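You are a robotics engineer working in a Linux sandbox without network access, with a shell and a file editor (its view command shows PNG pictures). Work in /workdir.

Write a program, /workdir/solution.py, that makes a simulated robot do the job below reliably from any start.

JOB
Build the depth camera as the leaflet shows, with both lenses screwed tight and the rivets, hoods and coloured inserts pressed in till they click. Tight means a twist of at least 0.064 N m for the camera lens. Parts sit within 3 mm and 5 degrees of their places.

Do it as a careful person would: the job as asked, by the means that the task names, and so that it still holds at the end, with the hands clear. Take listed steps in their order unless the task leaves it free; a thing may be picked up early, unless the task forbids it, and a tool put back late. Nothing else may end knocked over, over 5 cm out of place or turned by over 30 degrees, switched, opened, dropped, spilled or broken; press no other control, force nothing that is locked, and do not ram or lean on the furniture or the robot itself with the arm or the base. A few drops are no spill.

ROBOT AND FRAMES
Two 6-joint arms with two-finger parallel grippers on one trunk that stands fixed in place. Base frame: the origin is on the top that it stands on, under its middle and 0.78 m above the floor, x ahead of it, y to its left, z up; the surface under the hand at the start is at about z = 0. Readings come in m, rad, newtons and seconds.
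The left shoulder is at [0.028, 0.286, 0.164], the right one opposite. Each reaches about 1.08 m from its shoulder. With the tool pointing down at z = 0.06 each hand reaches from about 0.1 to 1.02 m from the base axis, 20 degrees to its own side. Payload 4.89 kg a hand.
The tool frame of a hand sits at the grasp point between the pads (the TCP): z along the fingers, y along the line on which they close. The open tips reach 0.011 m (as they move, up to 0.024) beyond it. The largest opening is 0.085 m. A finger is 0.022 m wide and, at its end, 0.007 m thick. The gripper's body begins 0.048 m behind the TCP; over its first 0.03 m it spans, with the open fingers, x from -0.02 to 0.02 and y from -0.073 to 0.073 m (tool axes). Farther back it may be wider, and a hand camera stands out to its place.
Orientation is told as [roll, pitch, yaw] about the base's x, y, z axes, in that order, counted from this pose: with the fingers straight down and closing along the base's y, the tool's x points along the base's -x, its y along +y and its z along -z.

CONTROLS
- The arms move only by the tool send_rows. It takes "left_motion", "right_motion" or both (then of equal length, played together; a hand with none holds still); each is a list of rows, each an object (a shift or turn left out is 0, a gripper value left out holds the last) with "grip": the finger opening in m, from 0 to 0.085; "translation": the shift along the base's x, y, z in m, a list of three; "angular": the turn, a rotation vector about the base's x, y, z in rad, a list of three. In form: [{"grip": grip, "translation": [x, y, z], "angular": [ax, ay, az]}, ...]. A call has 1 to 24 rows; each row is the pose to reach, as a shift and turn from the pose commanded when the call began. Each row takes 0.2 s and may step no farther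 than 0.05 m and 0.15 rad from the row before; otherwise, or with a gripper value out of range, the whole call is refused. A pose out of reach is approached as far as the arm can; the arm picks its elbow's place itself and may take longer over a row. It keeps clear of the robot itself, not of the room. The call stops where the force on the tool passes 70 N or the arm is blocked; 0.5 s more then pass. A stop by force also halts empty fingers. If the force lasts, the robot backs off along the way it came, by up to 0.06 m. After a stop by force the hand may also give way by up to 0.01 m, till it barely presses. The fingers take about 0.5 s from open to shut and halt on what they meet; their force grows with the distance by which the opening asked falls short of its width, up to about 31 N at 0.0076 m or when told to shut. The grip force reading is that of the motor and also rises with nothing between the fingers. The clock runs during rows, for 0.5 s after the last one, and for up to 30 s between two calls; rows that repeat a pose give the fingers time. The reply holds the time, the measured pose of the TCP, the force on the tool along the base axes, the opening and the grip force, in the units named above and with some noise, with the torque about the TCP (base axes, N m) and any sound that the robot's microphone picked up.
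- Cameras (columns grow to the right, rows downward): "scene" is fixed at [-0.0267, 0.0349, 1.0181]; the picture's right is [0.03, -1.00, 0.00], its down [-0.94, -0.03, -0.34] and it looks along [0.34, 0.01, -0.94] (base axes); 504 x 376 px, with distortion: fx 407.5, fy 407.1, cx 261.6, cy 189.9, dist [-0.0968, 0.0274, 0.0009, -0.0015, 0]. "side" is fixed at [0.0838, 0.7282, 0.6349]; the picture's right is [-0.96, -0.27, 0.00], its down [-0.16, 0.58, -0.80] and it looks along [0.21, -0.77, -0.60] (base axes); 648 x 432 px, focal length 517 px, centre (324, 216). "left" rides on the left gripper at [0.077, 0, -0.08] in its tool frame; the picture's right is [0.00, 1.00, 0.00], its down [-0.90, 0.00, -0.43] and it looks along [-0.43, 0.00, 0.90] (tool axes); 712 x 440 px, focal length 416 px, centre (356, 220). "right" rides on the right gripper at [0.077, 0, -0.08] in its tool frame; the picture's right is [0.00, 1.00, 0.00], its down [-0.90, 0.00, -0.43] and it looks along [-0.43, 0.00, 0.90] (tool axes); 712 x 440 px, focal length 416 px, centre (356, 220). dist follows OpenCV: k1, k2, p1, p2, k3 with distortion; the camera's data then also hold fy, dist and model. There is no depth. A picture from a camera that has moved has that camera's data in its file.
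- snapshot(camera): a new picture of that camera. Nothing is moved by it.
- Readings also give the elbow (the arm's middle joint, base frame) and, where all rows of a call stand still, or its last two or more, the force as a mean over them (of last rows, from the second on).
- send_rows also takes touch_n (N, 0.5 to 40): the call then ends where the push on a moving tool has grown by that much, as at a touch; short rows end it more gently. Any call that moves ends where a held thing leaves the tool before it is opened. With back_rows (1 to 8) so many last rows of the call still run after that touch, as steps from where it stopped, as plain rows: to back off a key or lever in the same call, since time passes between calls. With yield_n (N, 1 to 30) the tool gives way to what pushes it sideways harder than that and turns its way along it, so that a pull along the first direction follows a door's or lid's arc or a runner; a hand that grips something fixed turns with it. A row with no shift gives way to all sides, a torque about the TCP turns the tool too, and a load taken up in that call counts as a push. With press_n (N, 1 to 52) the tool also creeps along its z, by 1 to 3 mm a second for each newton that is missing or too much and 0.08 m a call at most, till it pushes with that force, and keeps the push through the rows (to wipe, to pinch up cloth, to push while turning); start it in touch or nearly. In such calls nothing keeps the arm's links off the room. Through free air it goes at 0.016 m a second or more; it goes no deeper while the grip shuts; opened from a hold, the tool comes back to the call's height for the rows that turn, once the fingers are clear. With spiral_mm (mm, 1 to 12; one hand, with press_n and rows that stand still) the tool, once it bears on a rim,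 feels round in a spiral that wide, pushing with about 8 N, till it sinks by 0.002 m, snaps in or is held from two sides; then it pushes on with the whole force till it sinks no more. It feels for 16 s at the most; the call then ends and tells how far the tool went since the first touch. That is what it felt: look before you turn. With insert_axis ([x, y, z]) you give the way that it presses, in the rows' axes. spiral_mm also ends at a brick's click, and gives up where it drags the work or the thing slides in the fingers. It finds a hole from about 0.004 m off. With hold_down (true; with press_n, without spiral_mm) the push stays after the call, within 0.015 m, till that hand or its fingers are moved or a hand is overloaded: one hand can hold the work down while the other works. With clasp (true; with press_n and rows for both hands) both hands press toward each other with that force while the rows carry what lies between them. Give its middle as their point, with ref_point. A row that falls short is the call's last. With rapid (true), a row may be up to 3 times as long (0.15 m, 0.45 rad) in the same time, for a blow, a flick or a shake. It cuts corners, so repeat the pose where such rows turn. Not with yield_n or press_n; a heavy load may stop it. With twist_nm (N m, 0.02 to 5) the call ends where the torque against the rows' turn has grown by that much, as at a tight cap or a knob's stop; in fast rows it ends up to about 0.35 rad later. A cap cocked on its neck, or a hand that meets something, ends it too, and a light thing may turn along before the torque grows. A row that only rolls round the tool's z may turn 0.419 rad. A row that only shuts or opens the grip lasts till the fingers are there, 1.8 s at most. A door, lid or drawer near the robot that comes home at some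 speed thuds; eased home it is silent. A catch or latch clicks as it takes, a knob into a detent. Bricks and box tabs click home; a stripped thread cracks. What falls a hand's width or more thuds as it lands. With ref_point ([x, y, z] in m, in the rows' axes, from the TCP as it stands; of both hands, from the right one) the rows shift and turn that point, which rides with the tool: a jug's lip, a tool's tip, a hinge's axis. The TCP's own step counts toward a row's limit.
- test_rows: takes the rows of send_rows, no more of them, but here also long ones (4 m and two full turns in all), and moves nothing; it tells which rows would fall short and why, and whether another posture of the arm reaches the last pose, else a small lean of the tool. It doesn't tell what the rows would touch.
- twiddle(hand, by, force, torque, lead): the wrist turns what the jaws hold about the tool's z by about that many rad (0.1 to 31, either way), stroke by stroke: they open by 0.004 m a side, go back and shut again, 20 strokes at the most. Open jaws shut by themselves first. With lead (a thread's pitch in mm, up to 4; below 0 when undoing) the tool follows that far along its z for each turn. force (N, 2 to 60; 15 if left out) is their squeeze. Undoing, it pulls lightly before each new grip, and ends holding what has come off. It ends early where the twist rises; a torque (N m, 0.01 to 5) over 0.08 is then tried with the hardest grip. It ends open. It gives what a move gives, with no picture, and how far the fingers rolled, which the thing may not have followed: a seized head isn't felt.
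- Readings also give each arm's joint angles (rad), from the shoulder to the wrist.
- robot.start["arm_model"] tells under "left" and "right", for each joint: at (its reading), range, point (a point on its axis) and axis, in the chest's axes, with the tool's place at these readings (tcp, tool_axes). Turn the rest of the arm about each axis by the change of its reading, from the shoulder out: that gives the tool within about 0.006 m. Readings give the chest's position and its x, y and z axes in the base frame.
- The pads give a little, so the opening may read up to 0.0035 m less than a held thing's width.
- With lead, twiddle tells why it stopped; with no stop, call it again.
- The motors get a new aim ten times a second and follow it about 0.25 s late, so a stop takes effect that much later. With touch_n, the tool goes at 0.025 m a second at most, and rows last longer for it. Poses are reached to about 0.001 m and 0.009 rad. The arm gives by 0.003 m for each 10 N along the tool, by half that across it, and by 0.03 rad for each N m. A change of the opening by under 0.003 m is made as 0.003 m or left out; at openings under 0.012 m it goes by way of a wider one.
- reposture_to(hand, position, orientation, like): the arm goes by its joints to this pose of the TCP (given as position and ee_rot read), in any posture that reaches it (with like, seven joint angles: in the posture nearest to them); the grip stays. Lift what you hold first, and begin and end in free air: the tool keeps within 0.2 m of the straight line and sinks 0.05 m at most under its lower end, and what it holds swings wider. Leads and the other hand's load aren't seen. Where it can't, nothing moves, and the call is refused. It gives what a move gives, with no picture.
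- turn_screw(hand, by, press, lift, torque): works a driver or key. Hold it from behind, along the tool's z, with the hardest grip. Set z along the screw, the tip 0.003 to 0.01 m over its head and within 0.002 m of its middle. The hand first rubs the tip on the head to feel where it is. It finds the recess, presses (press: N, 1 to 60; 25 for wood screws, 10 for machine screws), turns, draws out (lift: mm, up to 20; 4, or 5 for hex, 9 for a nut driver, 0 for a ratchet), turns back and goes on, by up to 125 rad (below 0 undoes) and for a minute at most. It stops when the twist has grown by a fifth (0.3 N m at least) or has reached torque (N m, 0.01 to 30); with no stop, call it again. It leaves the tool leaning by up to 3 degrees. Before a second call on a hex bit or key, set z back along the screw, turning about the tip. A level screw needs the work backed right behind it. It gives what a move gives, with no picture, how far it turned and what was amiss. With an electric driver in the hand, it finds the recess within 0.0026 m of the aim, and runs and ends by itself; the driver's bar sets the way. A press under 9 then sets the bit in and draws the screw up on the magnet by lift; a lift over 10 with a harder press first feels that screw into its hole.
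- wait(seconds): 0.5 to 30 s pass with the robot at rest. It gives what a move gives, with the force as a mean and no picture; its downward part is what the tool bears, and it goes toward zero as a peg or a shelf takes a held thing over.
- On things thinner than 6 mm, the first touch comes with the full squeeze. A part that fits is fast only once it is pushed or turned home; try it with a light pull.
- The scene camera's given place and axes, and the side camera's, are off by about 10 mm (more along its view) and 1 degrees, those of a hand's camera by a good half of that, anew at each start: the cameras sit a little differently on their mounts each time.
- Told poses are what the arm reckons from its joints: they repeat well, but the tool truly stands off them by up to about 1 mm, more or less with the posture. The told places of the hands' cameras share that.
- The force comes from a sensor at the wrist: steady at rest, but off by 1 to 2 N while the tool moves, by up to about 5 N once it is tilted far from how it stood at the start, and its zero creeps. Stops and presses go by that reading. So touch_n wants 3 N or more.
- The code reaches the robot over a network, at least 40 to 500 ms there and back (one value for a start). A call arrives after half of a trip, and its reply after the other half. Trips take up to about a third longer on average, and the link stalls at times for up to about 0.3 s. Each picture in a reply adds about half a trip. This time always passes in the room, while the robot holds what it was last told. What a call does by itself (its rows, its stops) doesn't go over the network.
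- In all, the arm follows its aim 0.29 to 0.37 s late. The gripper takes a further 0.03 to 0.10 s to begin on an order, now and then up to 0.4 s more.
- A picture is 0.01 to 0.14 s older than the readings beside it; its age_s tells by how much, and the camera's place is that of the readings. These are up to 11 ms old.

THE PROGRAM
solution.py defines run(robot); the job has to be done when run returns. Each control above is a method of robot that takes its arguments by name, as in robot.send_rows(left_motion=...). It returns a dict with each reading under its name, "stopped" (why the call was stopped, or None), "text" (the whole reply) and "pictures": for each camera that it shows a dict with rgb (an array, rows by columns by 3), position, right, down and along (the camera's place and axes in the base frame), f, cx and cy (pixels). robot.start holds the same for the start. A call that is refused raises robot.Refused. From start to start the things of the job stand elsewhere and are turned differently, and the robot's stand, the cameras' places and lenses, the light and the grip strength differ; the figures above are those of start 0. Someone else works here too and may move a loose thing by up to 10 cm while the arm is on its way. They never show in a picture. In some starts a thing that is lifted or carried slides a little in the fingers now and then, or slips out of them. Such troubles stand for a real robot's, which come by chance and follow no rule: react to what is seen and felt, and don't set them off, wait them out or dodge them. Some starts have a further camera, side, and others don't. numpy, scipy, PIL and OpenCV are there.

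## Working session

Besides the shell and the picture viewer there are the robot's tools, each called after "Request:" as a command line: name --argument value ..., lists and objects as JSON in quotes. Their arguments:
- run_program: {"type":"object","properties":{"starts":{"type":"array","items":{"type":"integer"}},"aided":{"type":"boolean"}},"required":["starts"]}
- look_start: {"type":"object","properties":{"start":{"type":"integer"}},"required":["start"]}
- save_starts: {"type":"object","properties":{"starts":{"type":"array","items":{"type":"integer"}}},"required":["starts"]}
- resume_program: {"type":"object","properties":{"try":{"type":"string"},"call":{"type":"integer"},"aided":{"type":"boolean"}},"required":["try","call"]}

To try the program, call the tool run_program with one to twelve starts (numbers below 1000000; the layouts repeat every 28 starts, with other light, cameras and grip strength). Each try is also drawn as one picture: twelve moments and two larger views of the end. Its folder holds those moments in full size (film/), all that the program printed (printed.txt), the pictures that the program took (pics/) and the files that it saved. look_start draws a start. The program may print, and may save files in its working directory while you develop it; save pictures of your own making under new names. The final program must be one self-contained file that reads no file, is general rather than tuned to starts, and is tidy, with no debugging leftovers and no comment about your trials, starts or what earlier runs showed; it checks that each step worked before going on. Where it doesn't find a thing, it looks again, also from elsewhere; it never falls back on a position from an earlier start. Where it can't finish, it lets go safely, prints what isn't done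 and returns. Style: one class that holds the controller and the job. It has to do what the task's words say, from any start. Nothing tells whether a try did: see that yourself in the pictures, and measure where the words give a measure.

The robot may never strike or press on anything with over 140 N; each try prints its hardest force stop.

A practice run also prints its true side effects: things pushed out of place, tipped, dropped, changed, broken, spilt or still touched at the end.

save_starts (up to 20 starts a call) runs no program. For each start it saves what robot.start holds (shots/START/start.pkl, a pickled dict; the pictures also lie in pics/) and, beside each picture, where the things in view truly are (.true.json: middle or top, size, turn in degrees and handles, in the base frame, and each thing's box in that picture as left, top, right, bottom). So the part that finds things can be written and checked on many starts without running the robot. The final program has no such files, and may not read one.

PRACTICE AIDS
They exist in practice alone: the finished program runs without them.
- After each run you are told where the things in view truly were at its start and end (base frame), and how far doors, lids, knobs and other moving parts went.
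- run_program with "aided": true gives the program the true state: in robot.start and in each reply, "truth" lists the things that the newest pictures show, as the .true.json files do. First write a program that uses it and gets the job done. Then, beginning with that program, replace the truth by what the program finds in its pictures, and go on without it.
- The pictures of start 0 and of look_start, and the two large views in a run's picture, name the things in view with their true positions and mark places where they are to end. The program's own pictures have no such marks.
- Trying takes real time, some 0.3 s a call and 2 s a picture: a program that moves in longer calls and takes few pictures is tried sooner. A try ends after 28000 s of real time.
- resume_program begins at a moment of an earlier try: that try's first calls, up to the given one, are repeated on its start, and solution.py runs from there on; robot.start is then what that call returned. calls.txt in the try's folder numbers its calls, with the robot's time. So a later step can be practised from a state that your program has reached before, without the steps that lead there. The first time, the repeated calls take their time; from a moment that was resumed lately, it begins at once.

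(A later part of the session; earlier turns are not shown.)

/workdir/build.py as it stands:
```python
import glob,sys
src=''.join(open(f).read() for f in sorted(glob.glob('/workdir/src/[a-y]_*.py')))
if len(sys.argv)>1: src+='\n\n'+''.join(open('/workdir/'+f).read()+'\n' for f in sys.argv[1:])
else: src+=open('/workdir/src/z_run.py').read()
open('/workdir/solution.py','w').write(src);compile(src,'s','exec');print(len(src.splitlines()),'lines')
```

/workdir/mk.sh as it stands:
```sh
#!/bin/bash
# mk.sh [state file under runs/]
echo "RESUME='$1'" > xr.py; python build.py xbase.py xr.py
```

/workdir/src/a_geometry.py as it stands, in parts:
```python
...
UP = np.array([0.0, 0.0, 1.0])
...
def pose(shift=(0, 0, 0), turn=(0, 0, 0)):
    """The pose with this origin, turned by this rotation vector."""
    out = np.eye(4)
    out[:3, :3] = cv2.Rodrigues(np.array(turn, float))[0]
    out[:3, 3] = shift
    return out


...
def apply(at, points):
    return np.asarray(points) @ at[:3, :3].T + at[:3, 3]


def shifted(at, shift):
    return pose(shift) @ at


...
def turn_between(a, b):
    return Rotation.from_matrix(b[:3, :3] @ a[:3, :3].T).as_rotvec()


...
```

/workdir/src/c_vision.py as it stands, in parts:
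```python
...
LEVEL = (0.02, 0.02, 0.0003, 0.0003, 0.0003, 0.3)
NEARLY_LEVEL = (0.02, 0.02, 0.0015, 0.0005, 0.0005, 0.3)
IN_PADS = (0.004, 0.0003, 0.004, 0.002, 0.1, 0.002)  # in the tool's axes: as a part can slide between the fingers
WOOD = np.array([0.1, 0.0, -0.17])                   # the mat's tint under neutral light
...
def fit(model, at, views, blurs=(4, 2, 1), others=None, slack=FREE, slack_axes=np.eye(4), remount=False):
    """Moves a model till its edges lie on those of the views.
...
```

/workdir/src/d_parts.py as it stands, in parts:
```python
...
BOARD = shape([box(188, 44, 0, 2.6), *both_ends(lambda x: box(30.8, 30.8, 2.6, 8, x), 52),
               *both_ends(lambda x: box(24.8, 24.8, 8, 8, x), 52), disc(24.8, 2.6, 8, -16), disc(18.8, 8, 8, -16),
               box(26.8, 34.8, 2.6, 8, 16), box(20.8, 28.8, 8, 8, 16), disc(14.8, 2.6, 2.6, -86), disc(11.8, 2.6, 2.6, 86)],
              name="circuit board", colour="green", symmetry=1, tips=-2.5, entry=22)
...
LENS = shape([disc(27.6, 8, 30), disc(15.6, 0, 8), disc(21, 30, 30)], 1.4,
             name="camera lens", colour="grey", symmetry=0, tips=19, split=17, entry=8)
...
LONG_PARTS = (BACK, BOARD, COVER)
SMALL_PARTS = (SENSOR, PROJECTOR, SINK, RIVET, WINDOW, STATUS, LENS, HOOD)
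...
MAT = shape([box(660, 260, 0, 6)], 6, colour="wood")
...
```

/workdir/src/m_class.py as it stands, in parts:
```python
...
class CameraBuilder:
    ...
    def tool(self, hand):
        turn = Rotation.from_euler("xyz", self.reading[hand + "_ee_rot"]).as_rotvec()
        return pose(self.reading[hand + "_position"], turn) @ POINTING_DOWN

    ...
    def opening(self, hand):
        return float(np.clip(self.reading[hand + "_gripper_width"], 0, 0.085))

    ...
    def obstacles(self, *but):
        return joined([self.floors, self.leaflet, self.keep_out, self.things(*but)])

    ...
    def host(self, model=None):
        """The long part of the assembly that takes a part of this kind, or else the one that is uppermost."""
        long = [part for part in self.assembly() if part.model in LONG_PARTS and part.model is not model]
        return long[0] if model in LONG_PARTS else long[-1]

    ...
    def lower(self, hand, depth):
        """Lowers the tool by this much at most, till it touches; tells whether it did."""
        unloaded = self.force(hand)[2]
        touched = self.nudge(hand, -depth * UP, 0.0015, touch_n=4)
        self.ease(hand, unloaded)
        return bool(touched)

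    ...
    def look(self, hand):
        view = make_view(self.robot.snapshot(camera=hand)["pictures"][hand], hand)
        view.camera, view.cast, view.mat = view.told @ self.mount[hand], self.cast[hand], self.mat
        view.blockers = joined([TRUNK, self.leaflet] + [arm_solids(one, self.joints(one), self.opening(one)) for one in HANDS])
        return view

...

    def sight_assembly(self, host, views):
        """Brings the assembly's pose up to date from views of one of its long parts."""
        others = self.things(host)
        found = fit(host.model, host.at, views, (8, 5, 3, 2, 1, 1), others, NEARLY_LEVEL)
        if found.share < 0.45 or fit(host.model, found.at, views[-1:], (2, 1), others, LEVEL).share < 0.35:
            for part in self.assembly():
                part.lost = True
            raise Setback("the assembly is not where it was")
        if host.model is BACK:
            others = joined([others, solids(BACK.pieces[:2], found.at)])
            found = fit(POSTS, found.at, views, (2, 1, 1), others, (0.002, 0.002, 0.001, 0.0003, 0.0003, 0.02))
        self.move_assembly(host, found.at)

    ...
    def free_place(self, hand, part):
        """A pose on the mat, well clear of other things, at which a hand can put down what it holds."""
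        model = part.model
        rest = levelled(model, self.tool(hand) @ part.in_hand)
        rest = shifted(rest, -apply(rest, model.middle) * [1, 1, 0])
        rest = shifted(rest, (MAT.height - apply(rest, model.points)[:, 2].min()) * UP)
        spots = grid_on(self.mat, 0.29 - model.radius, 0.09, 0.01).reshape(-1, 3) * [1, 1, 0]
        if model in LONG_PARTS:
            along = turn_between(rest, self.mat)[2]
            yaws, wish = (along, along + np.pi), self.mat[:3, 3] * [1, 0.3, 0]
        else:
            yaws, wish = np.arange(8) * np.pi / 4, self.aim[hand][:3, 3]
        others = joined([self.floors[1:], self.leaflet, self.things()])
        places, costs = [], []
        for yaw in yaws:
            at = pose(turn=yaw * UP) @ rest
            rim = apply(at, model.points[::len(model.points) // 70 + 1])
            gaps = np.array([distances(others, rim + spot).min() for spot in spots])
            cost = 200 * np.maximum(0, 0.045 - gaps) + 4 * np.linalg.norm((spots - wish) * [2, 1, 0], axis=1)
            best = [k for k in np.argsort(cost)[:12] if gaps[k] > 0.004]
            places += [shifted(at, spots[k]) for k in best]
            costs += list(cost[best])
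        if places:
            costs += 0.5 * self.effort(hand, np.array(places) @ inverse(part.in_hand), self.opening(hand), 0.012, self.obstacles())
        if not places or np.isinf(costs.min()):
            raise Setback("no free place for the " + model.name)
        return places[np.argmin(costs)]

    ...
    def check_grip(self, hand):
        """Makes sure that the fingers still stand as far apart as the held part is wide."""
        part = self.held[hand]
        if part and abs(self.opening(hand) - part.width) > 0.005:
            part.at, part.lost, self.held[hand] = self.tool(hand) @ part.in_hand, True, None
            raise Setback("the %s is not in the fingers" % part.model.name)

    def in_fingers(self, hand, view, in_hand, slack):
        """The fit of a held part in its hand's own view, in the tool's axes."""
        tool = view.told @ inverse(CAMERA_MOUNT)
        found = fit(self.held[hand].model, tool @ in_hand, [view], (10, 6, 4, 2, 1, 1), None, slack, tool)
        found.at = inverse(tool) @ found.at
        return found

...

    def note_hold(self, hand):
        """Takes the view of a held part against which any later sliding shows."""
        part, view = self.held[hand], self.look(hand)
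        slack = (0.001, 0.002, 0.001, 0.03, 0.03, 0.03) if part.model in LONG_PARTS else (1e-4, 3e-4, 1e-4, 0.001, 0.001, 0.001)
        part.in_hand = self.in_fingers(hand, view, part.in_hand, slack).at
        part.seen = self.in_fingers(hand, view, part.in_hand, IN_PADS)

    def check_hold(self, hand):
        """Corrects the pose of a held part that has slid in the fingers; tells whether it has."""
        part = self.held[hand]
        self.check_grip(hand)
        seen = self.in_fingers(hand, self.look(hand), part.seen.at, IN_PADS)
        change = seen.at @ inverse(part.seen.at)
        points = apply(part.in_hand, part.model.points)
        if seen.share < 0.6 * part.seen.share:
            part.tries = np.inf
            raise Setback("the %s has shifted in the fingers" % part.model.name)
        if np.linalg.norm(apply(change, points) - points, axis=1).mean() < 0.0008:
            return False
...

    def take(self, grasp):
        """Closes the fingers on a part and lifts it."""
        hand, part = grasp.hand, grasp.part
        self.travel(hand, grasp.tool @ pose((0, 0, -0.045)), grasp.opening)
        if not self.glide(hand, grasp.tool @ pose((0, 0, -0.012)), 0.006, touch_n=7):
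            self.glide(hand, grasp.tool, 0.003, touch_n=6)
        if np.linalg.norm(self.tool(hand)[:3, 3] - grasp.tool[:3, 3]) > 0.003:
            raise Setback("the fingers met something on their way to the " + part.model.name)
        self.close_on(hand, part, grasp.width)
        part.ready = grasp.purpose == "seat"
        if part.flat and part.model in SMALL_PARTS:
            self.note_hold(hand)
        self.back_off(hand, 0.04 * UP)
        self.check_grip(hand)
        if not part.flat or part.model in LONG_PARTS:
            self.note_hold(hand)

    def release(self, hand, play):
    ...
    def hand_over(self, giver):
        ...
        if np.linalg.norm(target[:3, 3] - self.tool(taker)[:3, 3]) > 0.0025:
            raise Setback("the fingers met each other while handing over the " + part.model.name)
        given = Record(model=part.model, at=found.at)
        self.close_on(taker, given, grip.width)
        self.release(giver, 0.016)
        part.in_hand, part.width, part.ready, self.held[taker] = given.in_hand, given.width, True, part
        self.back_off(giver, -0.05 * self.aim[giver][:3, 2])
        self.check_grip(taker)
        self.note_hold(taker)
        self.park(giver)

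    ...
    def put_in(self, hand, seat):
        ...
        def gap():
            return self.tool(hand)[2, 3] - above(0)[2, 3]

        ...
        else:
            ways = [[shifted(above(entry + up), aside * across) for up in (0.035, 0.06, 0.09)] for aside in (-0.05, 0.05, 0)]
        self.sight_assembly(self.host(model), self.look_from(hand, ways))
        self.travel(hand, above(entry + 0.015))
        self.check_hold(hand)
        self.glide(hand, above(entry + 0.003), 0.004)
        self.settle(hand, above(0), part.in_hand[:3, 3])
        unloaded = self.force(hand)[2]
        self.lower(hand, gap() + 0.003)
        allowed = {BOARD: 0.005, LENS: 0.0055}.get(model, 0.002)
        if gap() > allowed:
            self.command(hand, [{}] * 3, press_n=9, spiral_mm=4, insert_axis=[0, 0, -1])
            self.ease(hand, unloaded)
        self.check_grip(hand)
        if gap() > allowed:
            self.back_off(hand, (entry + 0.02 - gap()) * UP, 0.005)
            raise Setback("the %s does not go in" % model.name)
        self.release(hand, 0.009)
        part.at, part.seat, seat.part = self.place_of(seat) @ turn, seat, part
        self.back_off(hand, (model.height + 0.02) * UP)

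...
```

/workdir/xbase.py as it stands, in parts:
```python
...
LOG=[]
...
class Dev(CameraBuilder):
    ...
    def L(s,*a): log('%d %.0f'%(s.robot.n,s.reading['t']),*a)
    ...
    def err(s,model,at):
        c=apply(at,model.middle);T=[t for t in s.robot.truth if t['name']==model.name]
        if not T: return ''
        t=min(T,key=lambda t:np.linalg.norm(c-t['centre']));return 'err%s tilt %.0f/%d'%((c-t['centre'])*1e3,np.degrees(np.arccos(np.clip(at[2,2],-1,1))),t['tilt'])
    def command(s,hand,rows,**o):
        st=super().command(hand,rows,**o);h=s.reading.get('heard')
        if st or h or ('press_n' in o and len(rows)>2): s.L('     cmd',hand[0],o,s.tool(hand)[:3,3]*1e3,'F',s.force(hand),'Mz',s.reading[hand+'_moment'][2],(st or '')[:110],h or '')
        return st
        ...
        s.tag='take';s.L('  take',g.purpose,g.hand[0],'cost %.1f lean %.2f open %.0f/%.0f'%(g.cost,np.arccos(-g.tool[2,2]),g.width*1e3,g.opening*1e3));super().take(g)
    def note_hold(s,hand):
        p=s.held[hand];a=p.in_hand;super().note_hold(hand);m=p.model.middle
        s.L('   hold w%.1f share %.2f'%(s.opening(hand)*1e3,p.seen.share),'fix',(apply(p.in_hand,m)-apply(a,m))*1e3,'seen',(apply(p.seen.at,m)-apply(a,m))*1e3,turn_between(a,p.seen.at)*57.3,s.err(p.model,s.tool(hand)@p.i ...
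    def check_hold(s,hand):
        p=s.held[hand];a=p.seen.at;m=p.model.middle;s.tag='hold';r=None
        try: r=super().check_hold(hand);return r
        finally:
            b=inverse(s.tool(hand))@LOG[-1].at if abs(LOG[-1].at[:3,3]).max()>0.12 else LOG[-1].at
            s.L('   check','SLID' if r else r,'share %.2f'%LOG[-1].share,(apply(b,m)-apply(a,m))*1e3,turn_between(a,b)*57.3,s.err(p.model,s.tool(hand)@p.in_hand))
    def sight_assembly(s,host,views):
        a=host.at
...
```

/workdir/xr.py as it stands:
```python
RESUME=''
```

View /workdir/view/a.png

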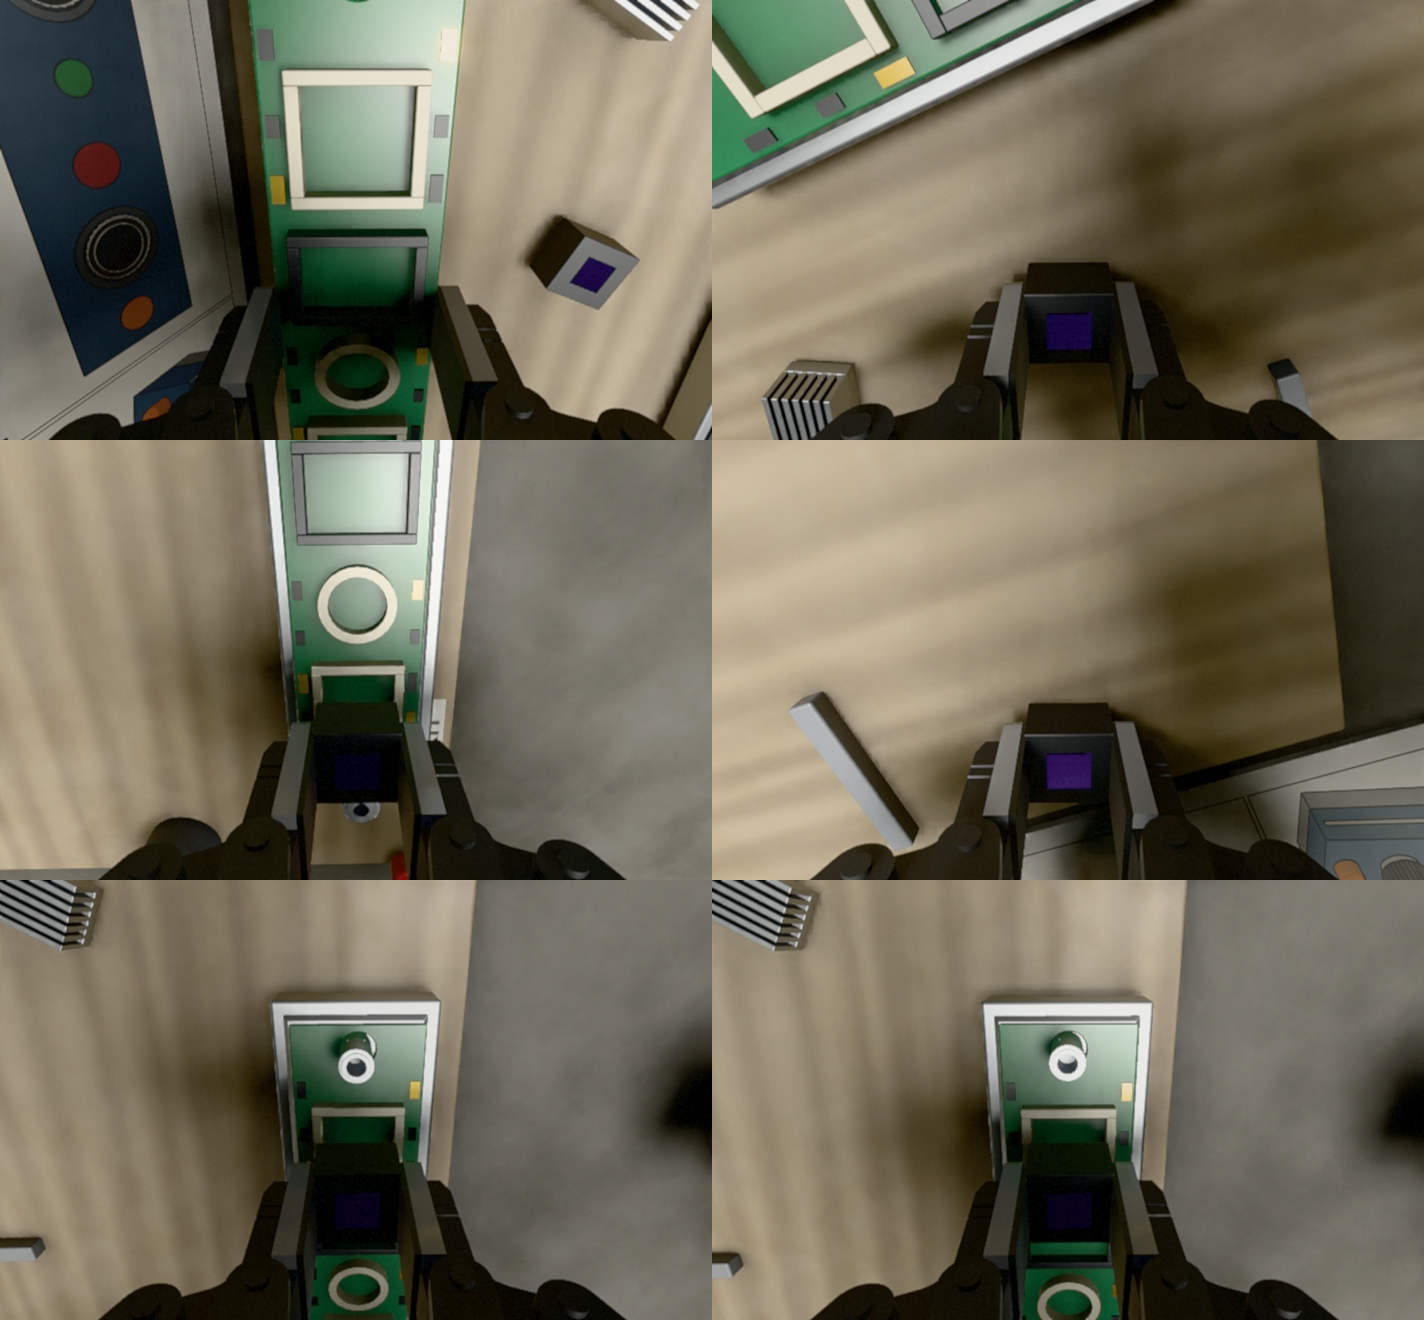

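```bash
cd /workdir && python - <<'E'
s=open('src/m_class.py').read()
def rep(a,b):
    global s
    assert s.count(a)==1,(s.count(a),a)
    s=s.replace(a,b)
rep('''        found = fit(self.held[hand].model, tool @ in_hand, [view], (10, 6, 4, 2, 1, 1), None, slack, tool)
''','''        found = fit(self.held[hand].model, tool @ in_hand, [view], blurs, None, slack, tool)
''')
rep("def in_fingers(self, hand, view, in_hand, slack):","def in_fingers(self, hand, view, in_hand, slack, blurs=(10, 6, 4, 2, 1, 1)):")
a=s.index("    def note_hold");b=s.index("    def take(")
s=s[:a]+'''    def note_hold(self, hand):
        """Measures how a long part sits in the fingers."""
        part = self.held[hand]
        if part.model in LONG_PARTS:
            part.in_hand = self.in_fingers(hand, self.look(hand), part.in_hand, (0.001, 0.002, 0.001, 0.03, 0.03, 0.03)).at

    def check_hold(self, hand):
        """Corrects the pose of a held part that has slid in the fingers; tells whether it has."""
        part, view = self.held[hand], self.look(hand)
        self.check_grip(hand)
        same = self.in_fingers(hand, view, part.in_hand, np.repeat((0.0003, 0.003), 3), (2, 1))
        slid = self.in_fingers(hand, view, part.in_hand, IN_PADS)
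        if slid.share < same.share + 0.15:
            return False
        part.in_hand = slid.at
        return True

'''+s[b:]
rep('''        if part.flat and part.model in SMALL_PARTS:
            self.note_hold(hand)
''','')
rep('''        if not part.flat or part.model in LONG_PARTS:
            self.note_hold(hand)
''','''        self.note_hold(hand)
''')
rep('''        self.note_hold(taker)
''','')
rep("self.opening(hand), 0.012, self.obstacles())","self.opening(hand), 0.012, self.obstacles()[1:])")
rep('''        self.lower(hand, gap() + 0.003)
        allowed = {BOARD: 0.005, LENS: 0.0055}.get(model, 0.002)
''','''        allowed = {BOARD: 0.005, LENS: 0.0055}.get(model, 0.002)
        for _ in range(4):
            before = gap()
            self.lower(hand, before + 0.003)
            if not allowed < gap() < before - 0.0007:
                break
''')
rep('''        found = fit(host.model, host.at, views, (8, 5, 3, 2, 1, 1), others, NEARLY_LEVEL)
''','''        at = shifted(host.at, (MAT.height + host.seat.at[2, 3] - host.at[2, 3]) * UP)
        found = fit(host.model, at, views, (8, 5, 3, 2, 1, 1), others, NEARLY_LEVEL)
''')
open('src/m_class.py','w').write(s)
s=open('src/c_vision.py').read()
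rep("NEARLY_LEVEL = (0.02, 0.02, 0.0015,","NEARLY_LEVEL = (0.02, 0.02, 0.0005,")
rep("IN_PADS = (0.004, 0.0003, 0.004,","IN_PADS = (0.001, 0.0003, 0.004,")
open('src/c_vision.py','w').write(s)
s=open('xbase.py').read()
a=s.index("    def note_hold");b=s.index("    def sight_assembly")
s=s[:a]+'''    def note_hold(s,hand):
        p=s.held[hand];a=p.in_hand;super().note_hold(hand);m=p.model.middle
        if p.model in LONG_PARTS: s.L('   hold w%.1f share %.2f'%(s.opening(hand)*1e3,LOG[-1].share),'fix',(apply(p.in_hand,m)-apply(a,m))*1e3,turn_between(a,p.in_hand)*57.3,s.err(p.model,s.tool(hand)@p.in_hand))
    def check_hold(s,hand):
        p=s.held[hand];a=p.in_hand;m=p.model.middle;s.tag='hold';r=None
        try: r=super().check_hold(hand);return r
        finally:
            b=LOG[-1].at
            s.L('   check','SLID' if r else r,'shares %.2f %.2f'%(LOG[-2].share,LOG[-1].share),(apply(b,m)-apply(a,m))*1e3,turn_between(a,b)*57.3,'before',s.err(p.model,s.tool(hand)@a))
'''+s[b:]
rep("(st or '')[:110]","re.sub(r'stopped in row|.(left|right) hand.:|the commanded pose.*|the force on the tool changed by as much as was asked','',st or '')[:110]")
open('xbase.py','w').write(s)
E
./mk.sh
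```

```text
1870 lines
```

Request:
run_program --starts '[1,2,3,4]' --aided true

```text
start 1: the program ran to its end; ended at 1266 s after 660 calls; force stops 0; side effects: none; picture: runs/028_start1/film.png
truly, at the start (base frame, m): camera back middle [0.154, 0.029, 0.026], turned -112.0 degrees; circuit board middle [0.382, 0.002, 0.018], turned -90.0 degrees; image sensor middle [0.392, 0.129, 0.015], turned 160.0 degrees; image sensor middle [0.297, 0.008, 0.015], turned -114.0 degrees; dot projector middle [0.163, -0.1, 0.015], turned 82.0 degrees; heat sink middle [0.3, -0.085, 0.015], turned 61.0 degrees; camera cover middle [0.384, -0.21, 0.023], turned 91.0 degrees; push rivet middle [0.187, -0.259, 0.019], turned -17.0 degrees; camera lens middle [0.171, -0.323, 0.021], turned -63.0 degrees; lens hood middle [0.291, 0.194, 0.023], turned 88.0 degrees; push rivet middle [0.121, -0.173, 0.008], turned 31.0 degrees; camera lens middle [0.398, -0.353, 0.021], turned 75.0 degrees; lens hood middle [0.423, -0.449, 0.02], turned -96.0 degrees; projector window middle [0.179, 0.207, 0.014], turned 142.0 degrees; camera leaflet middle [0.525, 0.075, 0.133], turned -90.0 degrees; letter r middle [0.591, -0.404, 0.072], turned -101.0 degrees
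truly, at the end (base frame, m): camera back middle [0.198, 0.045, 0.027], turned -92.0 degrees; circuit board middle [0.197, 0.045, 0.031], turned -92.0 degrees; image sensor middle [0.195, -0.007, 0.039], turned -92.0 degrees; image sensor middle [0.198, 0.097, 0.039], turned -2.0 degrees; dot projector middle [0.197, 0.061, 0.039], turned 172.0 degrees; heat sink middle [0.196, 0.029, 0.039], turned 88.0 degrees; camera cover middle [0.197, 0.045, 0.041], turned -92.0 degrees; push rivet middle [0.187, -0.259, 0.019], turned -17.0 degrees; camera lens middle [0.171, -0.323, 0.021], turned -63.0 degrees; lens hood middle [0.291, 0.194, 0.023], turned 88.0 degrees; push rivet middle [0.121, -0.173, 0.008], turned 31.0 degrees; camera lens middle [0.398, -0.353, 0.021], turned 75.0 degrees; lens hood middle [0.423, -0.449, 0.02], turned -97.0 degrees; projector window middle [0.179, 0.207, 0.014], turned 142.0 degrees; status lens middle [0.345, -0.414, 0.012], turned 24.0 degrees
Setback: the assembly is not where it was
Setback: the camera cover does not sit in its place
Setback: the camera cover does not sit in its place
Setback: the camera cover does not sit in its place
Setback: the camera cover is not in the fingers
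Setback: the right hand stopped on its way: out of reach
Setback: the camera cover does not sit in its place
Setback: the camera cover does not sit in its place
Setback: the camera cover is not in the fingers
Setback: the camera cover is nowhere to be seen
Not done: camera cover, push rivet, push rivet, projector window, status lens, camera lens, camera lens, lens hood, lens hood
calls 660 t 1265.9 cpu 185

start 2: the program ran to its end; ended at 926 s after 502 calls; force stops 0; side effects: none; picture: runs/028_start2/film.png
truly, at the start (base frame, m): camera back middle [0.245, -0.026, 0.026], turned 0.0 degrees; circuit board middle [0.432, 0.002, 0.018], turned -90.0 degrees; image sensor middle [0.219, -0.092, 0.015], turned 28.0 degrees; image sensor middle [0.421, 0.193, 0.015], turned 162.0 degrees; dot projector middle [0.375, 0.209, 0.015], turned 129.0 degrees; heat sink middle [0.263, 0.041, 0.015], turned -97.0 degrees; camera cover middle [0.455, -0.269, 0.023], turned 68.0 degrees; push rivet middle [0.316, -0.364, 0.019], turned -79.0 degrees; camera lens middle [0.374, -0.107, 0.021], turned -124.0 degrees; lens hood middle [0.229, 0.223, 0.021], turned -178.0 degrees; push rivet middle [0.253, -0.089, 0.019], turned -154.0 degrees; camera lens middle [0.377, -0.406, 0.021], turned 61.0 degrees; lens hood middle [0.342, -0.279, 0.023], turned -21.0 degrees; projector window middle [0.22, 0.042, 0.014], turned 156.0 degrees; status lens middle [0.511, -0.42, 0.008], turned 106.0 degrees; capital letter s middle [0.692, -0.418, 0.072], turned -105.0 degrees
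truly, at the end (base frame, m): camera back middle [0.335, 0.053, 0.027], turned -94.0 degrees; circuit board middle [0.334, 0.052, 0.031], turned -94.0 degrees; image sensor middle [0.33, 0.0, 0.039], turned 87.0 degrees; image sensor middle [0.338, 0.104, 0.039], turned -94.0 degrees; dot projector middle [0.335, 0.068, 0.039], turned -146.0 degrees; heat sink middle [0.333, 0.036, 0.039], turned -94.0 degrees; camera cover middle [0.335, 0.052, 0.041], turned -94.0 degrees; push rivet middle [0.316, -0.364, 0.019], turned -79.0 degrees; camera lens middle [0.374, -0.107, 0.021], turned -124.0 degrees; lens hood middle [0.229, 0.223, 0.021], turned -178.0 degrees; push rivet middle [0.253, -0.089, 0.019], turned -154.0 degrees; camera lens middle [0.377, -0.406, 0.021], turned 61.0 degrees; lens hood middle [0.342, -0.279, 0.023], turned -21.0 degrees; projector window middle [0.22, 0.042, 0.014], turned 156.0 degrees; status lens middle [0.511, -0.42, 0.008], turned 106.0 degrees
Setback: the assembly is not where it was
Setback: the assembly is not where it was
Setback: the assembly is not where it was
Setback: the assembly is not where it was
Setback: the assembly is not where it was
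Setback: the assembly is not where it was
Setback: the assembly is not where it was
Setback: the assembly is not where it was
Setback: the assembly is not where it was
Setback: the assembly is not where it was
Not done: camera cover, push rivet, push rivet, projector window, status lens, camera lens, camera lens, lens hood, lens hood
calls 502 t 926.1 cpu 168

start 3: the program ran to its end; ended at 820 s after 383 calls; force stops 0; side effects: none; picture: runs/028_start3/film.png
truly, at the start (base frame, m): camera back middle [0.282, -0.118, 0.027], turned -90.0 degrees; circuit board middle [0.432, 0.002, 0.018], turned -90.0 degrees; image sensor middle [0.335, -0.009, 0.015], turned 93.0 degrees; image sensor middle [0.236, 0.046, 0.015], turned 63.0 degrees; dot projector middle [0.338, -0.236, 0.015], turned -166.0 degrees; heat sink middle [0.225, 0.172, 0.015], turned 164.0 degrees; camera cover middle [0.432, -0.243, 0.023], turned -90.0 degrees; push rivet middle [0.221, -0.058, 0.019], turned 72.0 degrees; camera lens middle [0.277, -0.255, 0.021], turned 153.0 degrees; lens hood middle [0.332, 0.104, 0.023], turned -99.0 degrees; push rivet middle [0.348, -0.307, 0.019], turned 180.0 degrees; camera lens middle [0.287, -0.445, 0.021], turned -81.0 degrees; lens hood middle [0.344, -0.411, 0.023], turned -26.0 degrees; projector window middle [0.446, 0.226, 0.009], turned 10.0 degrees; status lens middle [0.365, -0.363, 0.012], turned 22.0 degrees; camera leaflet middle [0.575, 0.075, 0.133], turned -90.0 degrees
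truly, at the end (base frame, m): camera back middle [0.265, -0.101, 0.027], turned 86.0 degrees; circuit board middle [0.265, -0.101, 0.031], turned 86.0 degrees; image sensor middle [0.268, -0.049, 0.039], turned 176.0 degrees; image sensor middle [0.262, -0.153, 0.039], turned 176.0 degrees; dot projector middle [0.263, -0.117, 0.039], turned 104.0 degrees; heat sink middle [0.265, -0.085, 0.039], turned -94.0 degrees; camera cover middle [0.266, -0.1, 0.041], turned 87.0 degrees; push rivet middle [0.221, -0.058, 0.019], turned 72.0 degrees; camera lens middle [0.277, -0.255, 0.021], turned 153.0 degrees; lens hood middle [0.332, 0.104, 0.023], turned -99.0 degrees; push rivet middle [0.356, -0.274, 0.019], turned 178.0 degrees; camera lens middle [0.287, -0.445, 0.021], turned -81.0 degrees; lens hood middle [0.344, -0.411, 0.023], turned -26.0 degrees; projector window middle [0.446, 0.226, 0.009], turned 10.0 degrees; status lens middle [0.365, -0.363, 0.012], turned 22.0 degrees
Setback: the image sensor is not in the fingers
Setback: the assembly is not where it was
Setback: the left hand does not make out the push rivet
Setback: no free place for the push rivet
Setback: no free place for the push rivet
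Setback: no free place for the push rivet
Setback: no free place for the push rivet
Setback: no free place for the push rivet
Setback: no free place for the push rivet
Setback: no free place for the push rivet
Setback: no free place for the push rivet
Setback: no free place for the push rivet
Setback: no free place for the push rivet
Setback: no free place for the push rivet
Setback: no free place for the push rivet
Not done: push rivet, push rivet, projector window, status lens, camera lens, camera lens, lens hood, lens hood
calls 383 t 819.9 cpu 149

start 4: the program ran to its end; ended at 1949 s after 793 calls; force stops 0; side effects: none; picture: runs/028_start4/film.png
truly, at the start (base frame, m): camera back middle [0.282, -0.018, 0.027], turned -90.0 degrees; circuit board middle [0.432, 0.102, 0.018], turned -90.0 degrees; image sensor middle [0.24, 0.119, 0.015], turned -84.0 degrees; image sensor middle [0.375, 0.015, 0.015], turned -38.0 degrees; dot projector middle [0.336, -0.08, 0.015], turned -91.0 degrees; heat sink middle [0.321, 0.13, 0.015], turned 134.0 degrees; camera cover middle [0.435, -0.259, 0.023], turned 120.0 degrees; push rivet middle [0.39, -0.07, 0.019], turned 39.0 degrees; camera lens middle [0.216, -0.217, 0.021], turned -117.0 degrees; lens hood middle [0.322, 0.258, 0.023], turned -155.0 degrees; push rivet middle [0.236, -0.055, 0.019], turned 59.0 degrees; camera lens middle [0.32, -0.347, 0.021], turned 142.0 degrees; lens hood middle [0.297, -0.156, 0.023], turned 129.0 degrees; projector window middle [0.364, 0.326, 0.009], turned -178.0 degrees; status lens middle [0.324, -0.224, 0.012], turned 65.0 degrees; camera leaflet middle [0.575, 0.175, 0.133], turned -90.0 degrees
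truly, at the end (base frame, m): camera back middle [0.278, -0.003, 0.027], turned -88.0 degrees; circuit board middle [0.277, -0.002, 0.031], turned -88.0 degrees; image sensor middle [0.275, 0.05, 0.039], turned 92.0 degrees; image sensor middle [0.28, -0.054, 0.039], turned 92.0 degrees; dot projector middle [0.283, 0.019, 0.044], turned -101.0 degrees; heat sink middle [0.321, 0.13, 0.015], turned 134.0 degrees; camera cover middle [0.435, -0.259, 0.023], turned 120.0 degrees; push rivet middle [0.39, -0.071, 0.019], turned 39.0 degrees; camera lens middle [0.216, -0.217, 0.021], turned -117.0 degrees; lens hood middle [0.322, 0.258, 0.023], turned -155.0 degrees; push rivet middle [0.236, -0.055, 0.019], turned 59.0 degrees; camera lens middle [0.32, -0.347, 0.021], turned 142.0 degrees; lens hood middle [0.297, -0.156, 0.023], turned 129.0 degrees; projector window middle [0.364, 0.326, 0.009], turned -178.0 degrees; status lens middle [0.324, -0.224, 0.012], turned 65.0 degrees
Setback: the image sensor is not in the fingers
Setback: the image sensor does not go in
Setback: the dot projector is not in the fingers
Setback: the dot projector does not go in
Setback: the assembly is not where it was
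Setback: the dot projector is nowhere to be seen
Setback: the dot projector is nowhere to be seen
Setback: the dot projector is nowhere to be seen
Setback: the dot projector is nowhere to be seen
Setback: the dot projector is nowhere to be seen
Setback: the dot projector is nowhere to be seen
Setback: the dot projector is nowhere to be seen
Not done: dot projector, heat sink, camera cover, push rivet, push rivet, projector window, status lens, camera lens, camera lens, lens hood, lens hood
calls 793 t 1948.4 cpu 220
```

```bash
cd /workdir && sed -n 1,110p runs/028_start1/log.txt | cut -c1-190
```

```text
48 94 prepared, lost []
48 94 == checkpoint 0
54 136   inspect l camera back TILTED share 0.68 moved [ 0.4  0.4 -1.2] err[-0.9  0.6 -0.4] tilt 4/3
54 136   take seat l cost 1.5 lean 0.07 open 55/69
60 148    hold w56.1 share 0.76 fix [-0.   0.3 -0.8] [ 1.5  0.2 -0.1] err[-0.9  0.9  0.8] tilt 5/3
62 154      cmd l {'touch_n': 4} [201.3  58.4  31.3] F [-0.1 -0.2 -4.7] Mz 0.0  15  ;  
64 157   set down camera back [201.3  46.4   6. ] z[-0.0, -0.0, 1.0] yaw-90.0
71 165    host  back 3 shares [0.69, 0.66, 0.59] moved [ 0.1 -0.5  0. ] err[ 0.4 -0.1  0.3] tilt 0/0
71 165 == checkpoint 1
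79 179   inspect l circuit board flat share 0.77 moved [ 0.5  0.8 -0. ] err[-0.1  0.4  0.1] tilt 0/0
79 179   take seat l cost 0.5 lean 0.00 open 44/58
85 191    hold w44.0 share 0.72 fix [-0.   0.2  0. ] [ 0.4  0.2 -0.2] err[ 0.2  0.4 -0.2] tilt 0/0
89 196    host  back 2 shares [0.7, 0.82, 0.73] moved [0.1 0.8 1.3] err[0.5 0.7 1.6] tilt 0/0
91 198    check False shares 0.71 0.71 [-0.1 -0.   0.1] [ 0.  -0.2  0. ] before err[-0.5  0.5 -0.3] tilt 0/1
97 211      cmd l {'touch_n': 4} [200.8  46.5  48.1] F [-0.2 -0.3  0.8] Mz -0.01  19  ;  
97 211    release at [-0.1 -0.5  0.3] F [-0.2 -0.3  0.8]
106 221    host  back 3 shares [0.69, 0.77, 0.6] moved [-0.1 -0.1 -1.3] err[0.4 0.6 0.3] tilt 0/0
106 221    confirm share 0.72 [-0.2 -0.2  0.3] err[0.4 0.6 0.1] tilt 0/0
106 221 == checkpoint 2
113 231   inspect l image sensor flat share 0.67 moved [0.4 0.9 0.4] err[-0.2  0.4  0.9] tilt 0/0
113 231   take seat l cost 0.1 lean 0.00 open 24/38
124 250    host board 3 shares [0.8, 0.77] moved [-0.  -0.3 -0.6] err[ 0.3  0.5 -0.2] tilt 0/0
126 252    check False shares 0.53 0.66 [-1.5  0.4  2.8] [ 0.   1.1 -0. ] before err[-0.  -0.4  1.1] tilt 0/0
129 257      cmd l {'touch_n': 4} [201.9  98.7  62.4] F [-0.2 -0.6  0.5] Mz 0.0  7  ;  
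129 257    release at [0.2 0.2 1.2] F [-0.2 -0.6  0.5]
138 267    host board 3 shares [0.75, 0.77] moved [ 0.2 -0.2  0.5] err[0.5 0.2 0.3] tilt 0/0
138 267    confirm share 0.77 [0.7 0.3 0.7] err[-0.   0.2  0.5] tilt 0/0
138 267 == checkpoint 3
145 277   inspect l image sensor flat share 0.72 moved [0.3 0.1 0.2] err[-0.1  0.2  0.3] tilt 0/0
145 277   take seat l cost -0.5 lean 0.00 open 24/38
156 298    host board 3 shares [0.74, 0.73] moved [0.1 0.  0.1] err[0.6 0.3 0.4] tilt 0/0
158 299    check SLID shares 0.30 0.64 [-1.4  0.2  5.8] [-0.  -0.5  0. ] before err[-0.3  0.4  3.4] tilt 0/1
163 308      cmd l {'touch_n': 4} [201.4  -6.9  70.9] F [ 0.  -0.4  0. ] Mz 0.01  6  ;  
164 309      cmd l {'touch_n': 4} [201.4  -6.9  71. ] F [ 0.2 -0.3  0.7] Mz 0.01  3  ;  
165 326      cmd l {'press_n': 9, 'spiral_mm': 4, 'insert_axis': [0, 0, -1]} [194.4  -6.6  65.6] F [ 3.3 -9.2  8.3] Mz -0.14  
166 327    release at [-0.9 -7.5 -2.6] F [ 3.2 -6.3  3.8]
175 338    host board 3 shares [0.71, 0.76] moved [-5.9 -1.1  0.2] err[-0.4  0.2  0.6] tilt 0/0
175 338    confirm share 0.73 [-0.4 -0.1 -0.2] err[0.4 0.2 0.8] tilt 0/0
175 338 == checkpoint 4
183 354   inspect r dot projector flat share 0.85 moved [ 0.4 -0.3  0.1] err[-0.6 -0.5  1. ] tilt 0/0
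183 354   take seat r cost -0.5 lean 0.00 open 18/32
194 373    host board 3 shares [0.77, 0.79] moved [-0.4 -0.4  0. ] err[-0.7 -0.3  0.6] tilt 0/0
196 375    check False shares 0.75 0.76 [-0.4  0.1 -0.3] [-0.  -0.1  0. ] before err[-0.8 -0.2  0.3] tilt 0/0
200 382      cmd r {'touch_n': 4} [195.9  61.2  61.5] F [0.1 0.  0.3] Mz 0.02  8  ;  
200 382    release at [-0.2  0.1 -0.4] F [0.1 0.  0.3]
209 392    host board 3 shares [0.79, 0.78] moved [-0.2  0.1 -0.3] err[-0.9 -0.2  0.2] tilt 0/0
209 392    confirm share 0.87 [-0.3 -0.1  0.4] err[-0.5 -1.2  0.8] tilt 0/0
209 392 == checkpoint 5
216 400   inspect r heat sink flat share 0.80 moved [-0.1 -0.   1.5] err[-0.6 -0.5 -0.3] tilt 0/0
216 400   take seat r cost -0.1 lean 0.00 open 28/42
227 420    host board 3 shares [0.79, 0.84] moved [ 0.2 -0.2  0.4] err[-0.7 -0.4  0.7] tilt 0/0
229 422    check False shares 0.60 0.65 [-1.6  0.2  0.9] [-0.  -2.3  0.1] before err[-0.5 -1.  -0.5] tilt 0/1
239 438      cmd r {'touch_n': 4} [195.1  28.4  63. ] F [0.1 0.5 0.3] Mz 0.01  9  ;  
239 438    release at [ 0.6  0.2 -0.4] F [0.1 0.5 0.3]
248 448    host board 3 shares [0.74, 0.83] moved [-0.3  0.1 -0.1] err[-1.  -0.3  0.6] tilt 0/0
248 448    confirm share 0.87 [0.5 0.  0.2] err[-0.4 -0.3  0.1] tilt 0/0
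248 448 == checkpoint 6
256 462   inspect r camera cover flat share 0.78 moved [ 0.2 -0.6 -0.9] err[-0.4 -0.3 -0.4] tilt 0/0
256 462   take seat r cost -0.6 lean 0.00 open 56/70
262 473    hold w56.1 share 0.73 fix [ 0.3  0.2 -0.2] [-0.2  0.1 -0.1] err[-0.9  0.3 -0.4] tilt 0/0
267 485    host  back 2 shares [0.7, 0.71, 0.64] moved [ 0.7 -0.5 -0.2] err[-0.1 -1.   0.3] tilt 0/0
269 488    check False shares 0.72 0.71 [-0.  0. -0.] [ 0.  -0.1 -0. ] before err[ 0.1 -0.3 -0.8] tilt 0/1
272 497      cmd r {'touch_n': 4} [196.3  43.9  55.5] F [-0.2 -0.2 -0.6] Mz 0.02  23  ;  
272 497    release at [ 0.3  0.2 -0.2] F [-0.2 -0.2 -0.6]
281 508    host  back 3 shares [0.71, 0.59, 0.0] moved [0. 0. 0.] err[-0.1 -1.   0.3] tilt 0/0
281 508    confirm share 0.71 [  48.3 -194.7    7.9] err[-0.1 -0.   0. ] tilt 0/0
281 508 !! SETBACK 6 the assembly is not where it was
283 512   look for camera cover
295 540   found [195.9  44.8  23.8] z[0.0, -0.0, 1.0] yaw-91.7 err[-0.1  0.8 -0.2] tilt 0/0 lost []
302 555    host  back 3 shares [0.49, 0.53, 0.0] moved [ 9.3 -3.9  0.2] err[ 9.2 -4.1  0.2] tilt 0/0
302 555    confirm share 0.30 [-2.2 -1.6 -0. ] err[ 9.2 -3.1 -0.1] tilt 0/0
302 555 !! SETBACK 6 the camera cover does not sit in its place
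312 573   inspect l camera cover TILTED share 0.81 moved [-6.2  1.3  0.2] err[0.2 0.6 0.1] tilt 0/0
312 573   take seat l cost 1.0 lean 0.00 open 56/70
318 584    hold w56.1 share 0.72 fix [0.6 0.2 0.7] [ 0.1  0.1 -0. ] err[-0.5 -0.7  0.1] tilt 0/0
322 589    host  back 2 shares [0.56, 0.75, 0.6] moved [-9.   3.5  0.2] err[ 0.2 -0.6  0.4] tilt 0/0
324 591    check SLID shares 0.17 0.72 [-0.3  0.   4.7] [-0.  -2.5  0.1] before err[-0.1 -0.6  4.6] tilt 0/3
331 605      cmd l {'touch_n': 4} [196.7  57.8  60.9] F [-0.5 -1.1 -1.4] Mz 0.06  22  ;  
331 605    release at [-0.  -0.1 -0.1] F [-0.5 -1.1 -1.4]
340 616    host  back 3 shares [0.48, 0.98, 0.0] moved [ 2.2 -0.   1.4] err[ 2.4 -0.6  1.8] tilt 0/0
340 616    confirm share 0.81 [-0.8 -1.8 -1.8] err[ 1.4 -0.6  1.5] tilt 0/0
340 616 !! SETBACK 6 the camera cover does not sit in its place
349 628   inspect l camera cover TILTED share 0.79 moved [ 0.1 -0.3  0.5] err[-0.2 -0.1  0.2] tilt 0/0
349 628   take seat l cost 0.3 lean 0.01 open 56/70
355 638    hold w56.1 share 0.73 fix [0.2 0.2 1. ] [ 0.4  0.  -0.2] err[-1.  -0.1 -0.9] tilt 0/0
359 644    host  back 2 shares [0.66, 0.64, 0.58] moved [-1.8  0.3 -1.4] err[-0.4 -0.4  0.4] tilt 0/0
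361 646    check False shares 0.72 0.72 [-0. -0. -0.] [-0. -0.  0.] before err[-1.  -0.4 -1.1] tilt 0/0
368 661      cmd l {'touch_n': 4} [196.6  43.9  56.9] F [-0.2 -0.9 -0.9] Mz 0.06  22  ;  
368 661    release at [ 0.4 -0.5  0.1] F [-0.2 -0.9 -0.9]
377 671    host  back 3 shares [0.49, 0.98, 0.0] moved [2.1 0.5 0.5] err[1.7 0.1 0.8] tilt 0/0
377 671    confirm share 0.80 [ 0.4 -2.1 -0.8] err[1.7 1.1 0.6] tilt 0/0
377 671 !! SETBACK 6 the camera cover does not sit in its place
386 683   inspect l camera cover TILTED share 0.80 moved [ 0.1 -0.2  0.2] err[-0.2  0.5 -0. ] tilt 0/0
386 683   take seat l cost 0.3 lean 0.01 open 56/70
392 694    hold w56.1 share 0.72 fix [0.2 0.2 0.6] [ 0.4  0.  -0.3] err[-1.  -0.7 -1.2] tilt 0/0
395 698      cmd l {} [164.1  32.2 164.3] F [ 0.3 -0.9 -0.3] Mz 0.01  5  the held thing left the tool;  
395 698 !! SETBACK 6 the camera cover is not in the fingers
397 702   look for camera cover
426 764      cmd r {} [ 255.4 -428.   239.8] F [ 0.2 -0.1 -0.3] Mz 0.0 out of reach 
426 764 !! SETBACK 6 the right hand stopped on its way: out of reach
428 766   look for camera cover
499 933   found [237.1  31.2  18.6] z[0.463, -0.01, 0.886] yaw-92.1 err[-1.   0.  -0.3] tilt 28/27 lost []
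508 956   inspect l camera cover TILTED share 0.78 moved [1.  0.1 0.6] err[0.  0.2 0.3] tilt 28/27
508 956   take seat l cost 3.1 lean 0.49 open 56/70
514 967    hold w56.1 share 0.69 fix [0.3 0.2 0.9] [ 0.2 -0.1 -0.1] err[-0.9  0.1 -1. ] tilt 27/27
518 971    host  back 2 shares [0.71, 0.8, 0.56] moved [-2.3 -0.6 -0.5] err[-0.6 -0.5  0.4] tilt 0/0
520 974    check False shares 0.67 0.67 [-0.1 -0.   0.1] [ 0.  -0.2  0.1] before err[-0.4  0.2 -0.5] tilt 0/0
526 987      cmd l {'touch_n': 4} [197.3  68.7  56.5] F [ 0.2 -0.5  0.5] Mz 0.1  22  ;  
526 987    release at [ 0.1 -0.2 -0.2] F [ 0.2 -0.5  0.5]
535 997    host  back 3 shares [0.5, 0.98, 0.0] moved [ 2.4 -0.5  1. ] err[ 1.8 -1.   1.3] tilt 0/0
```

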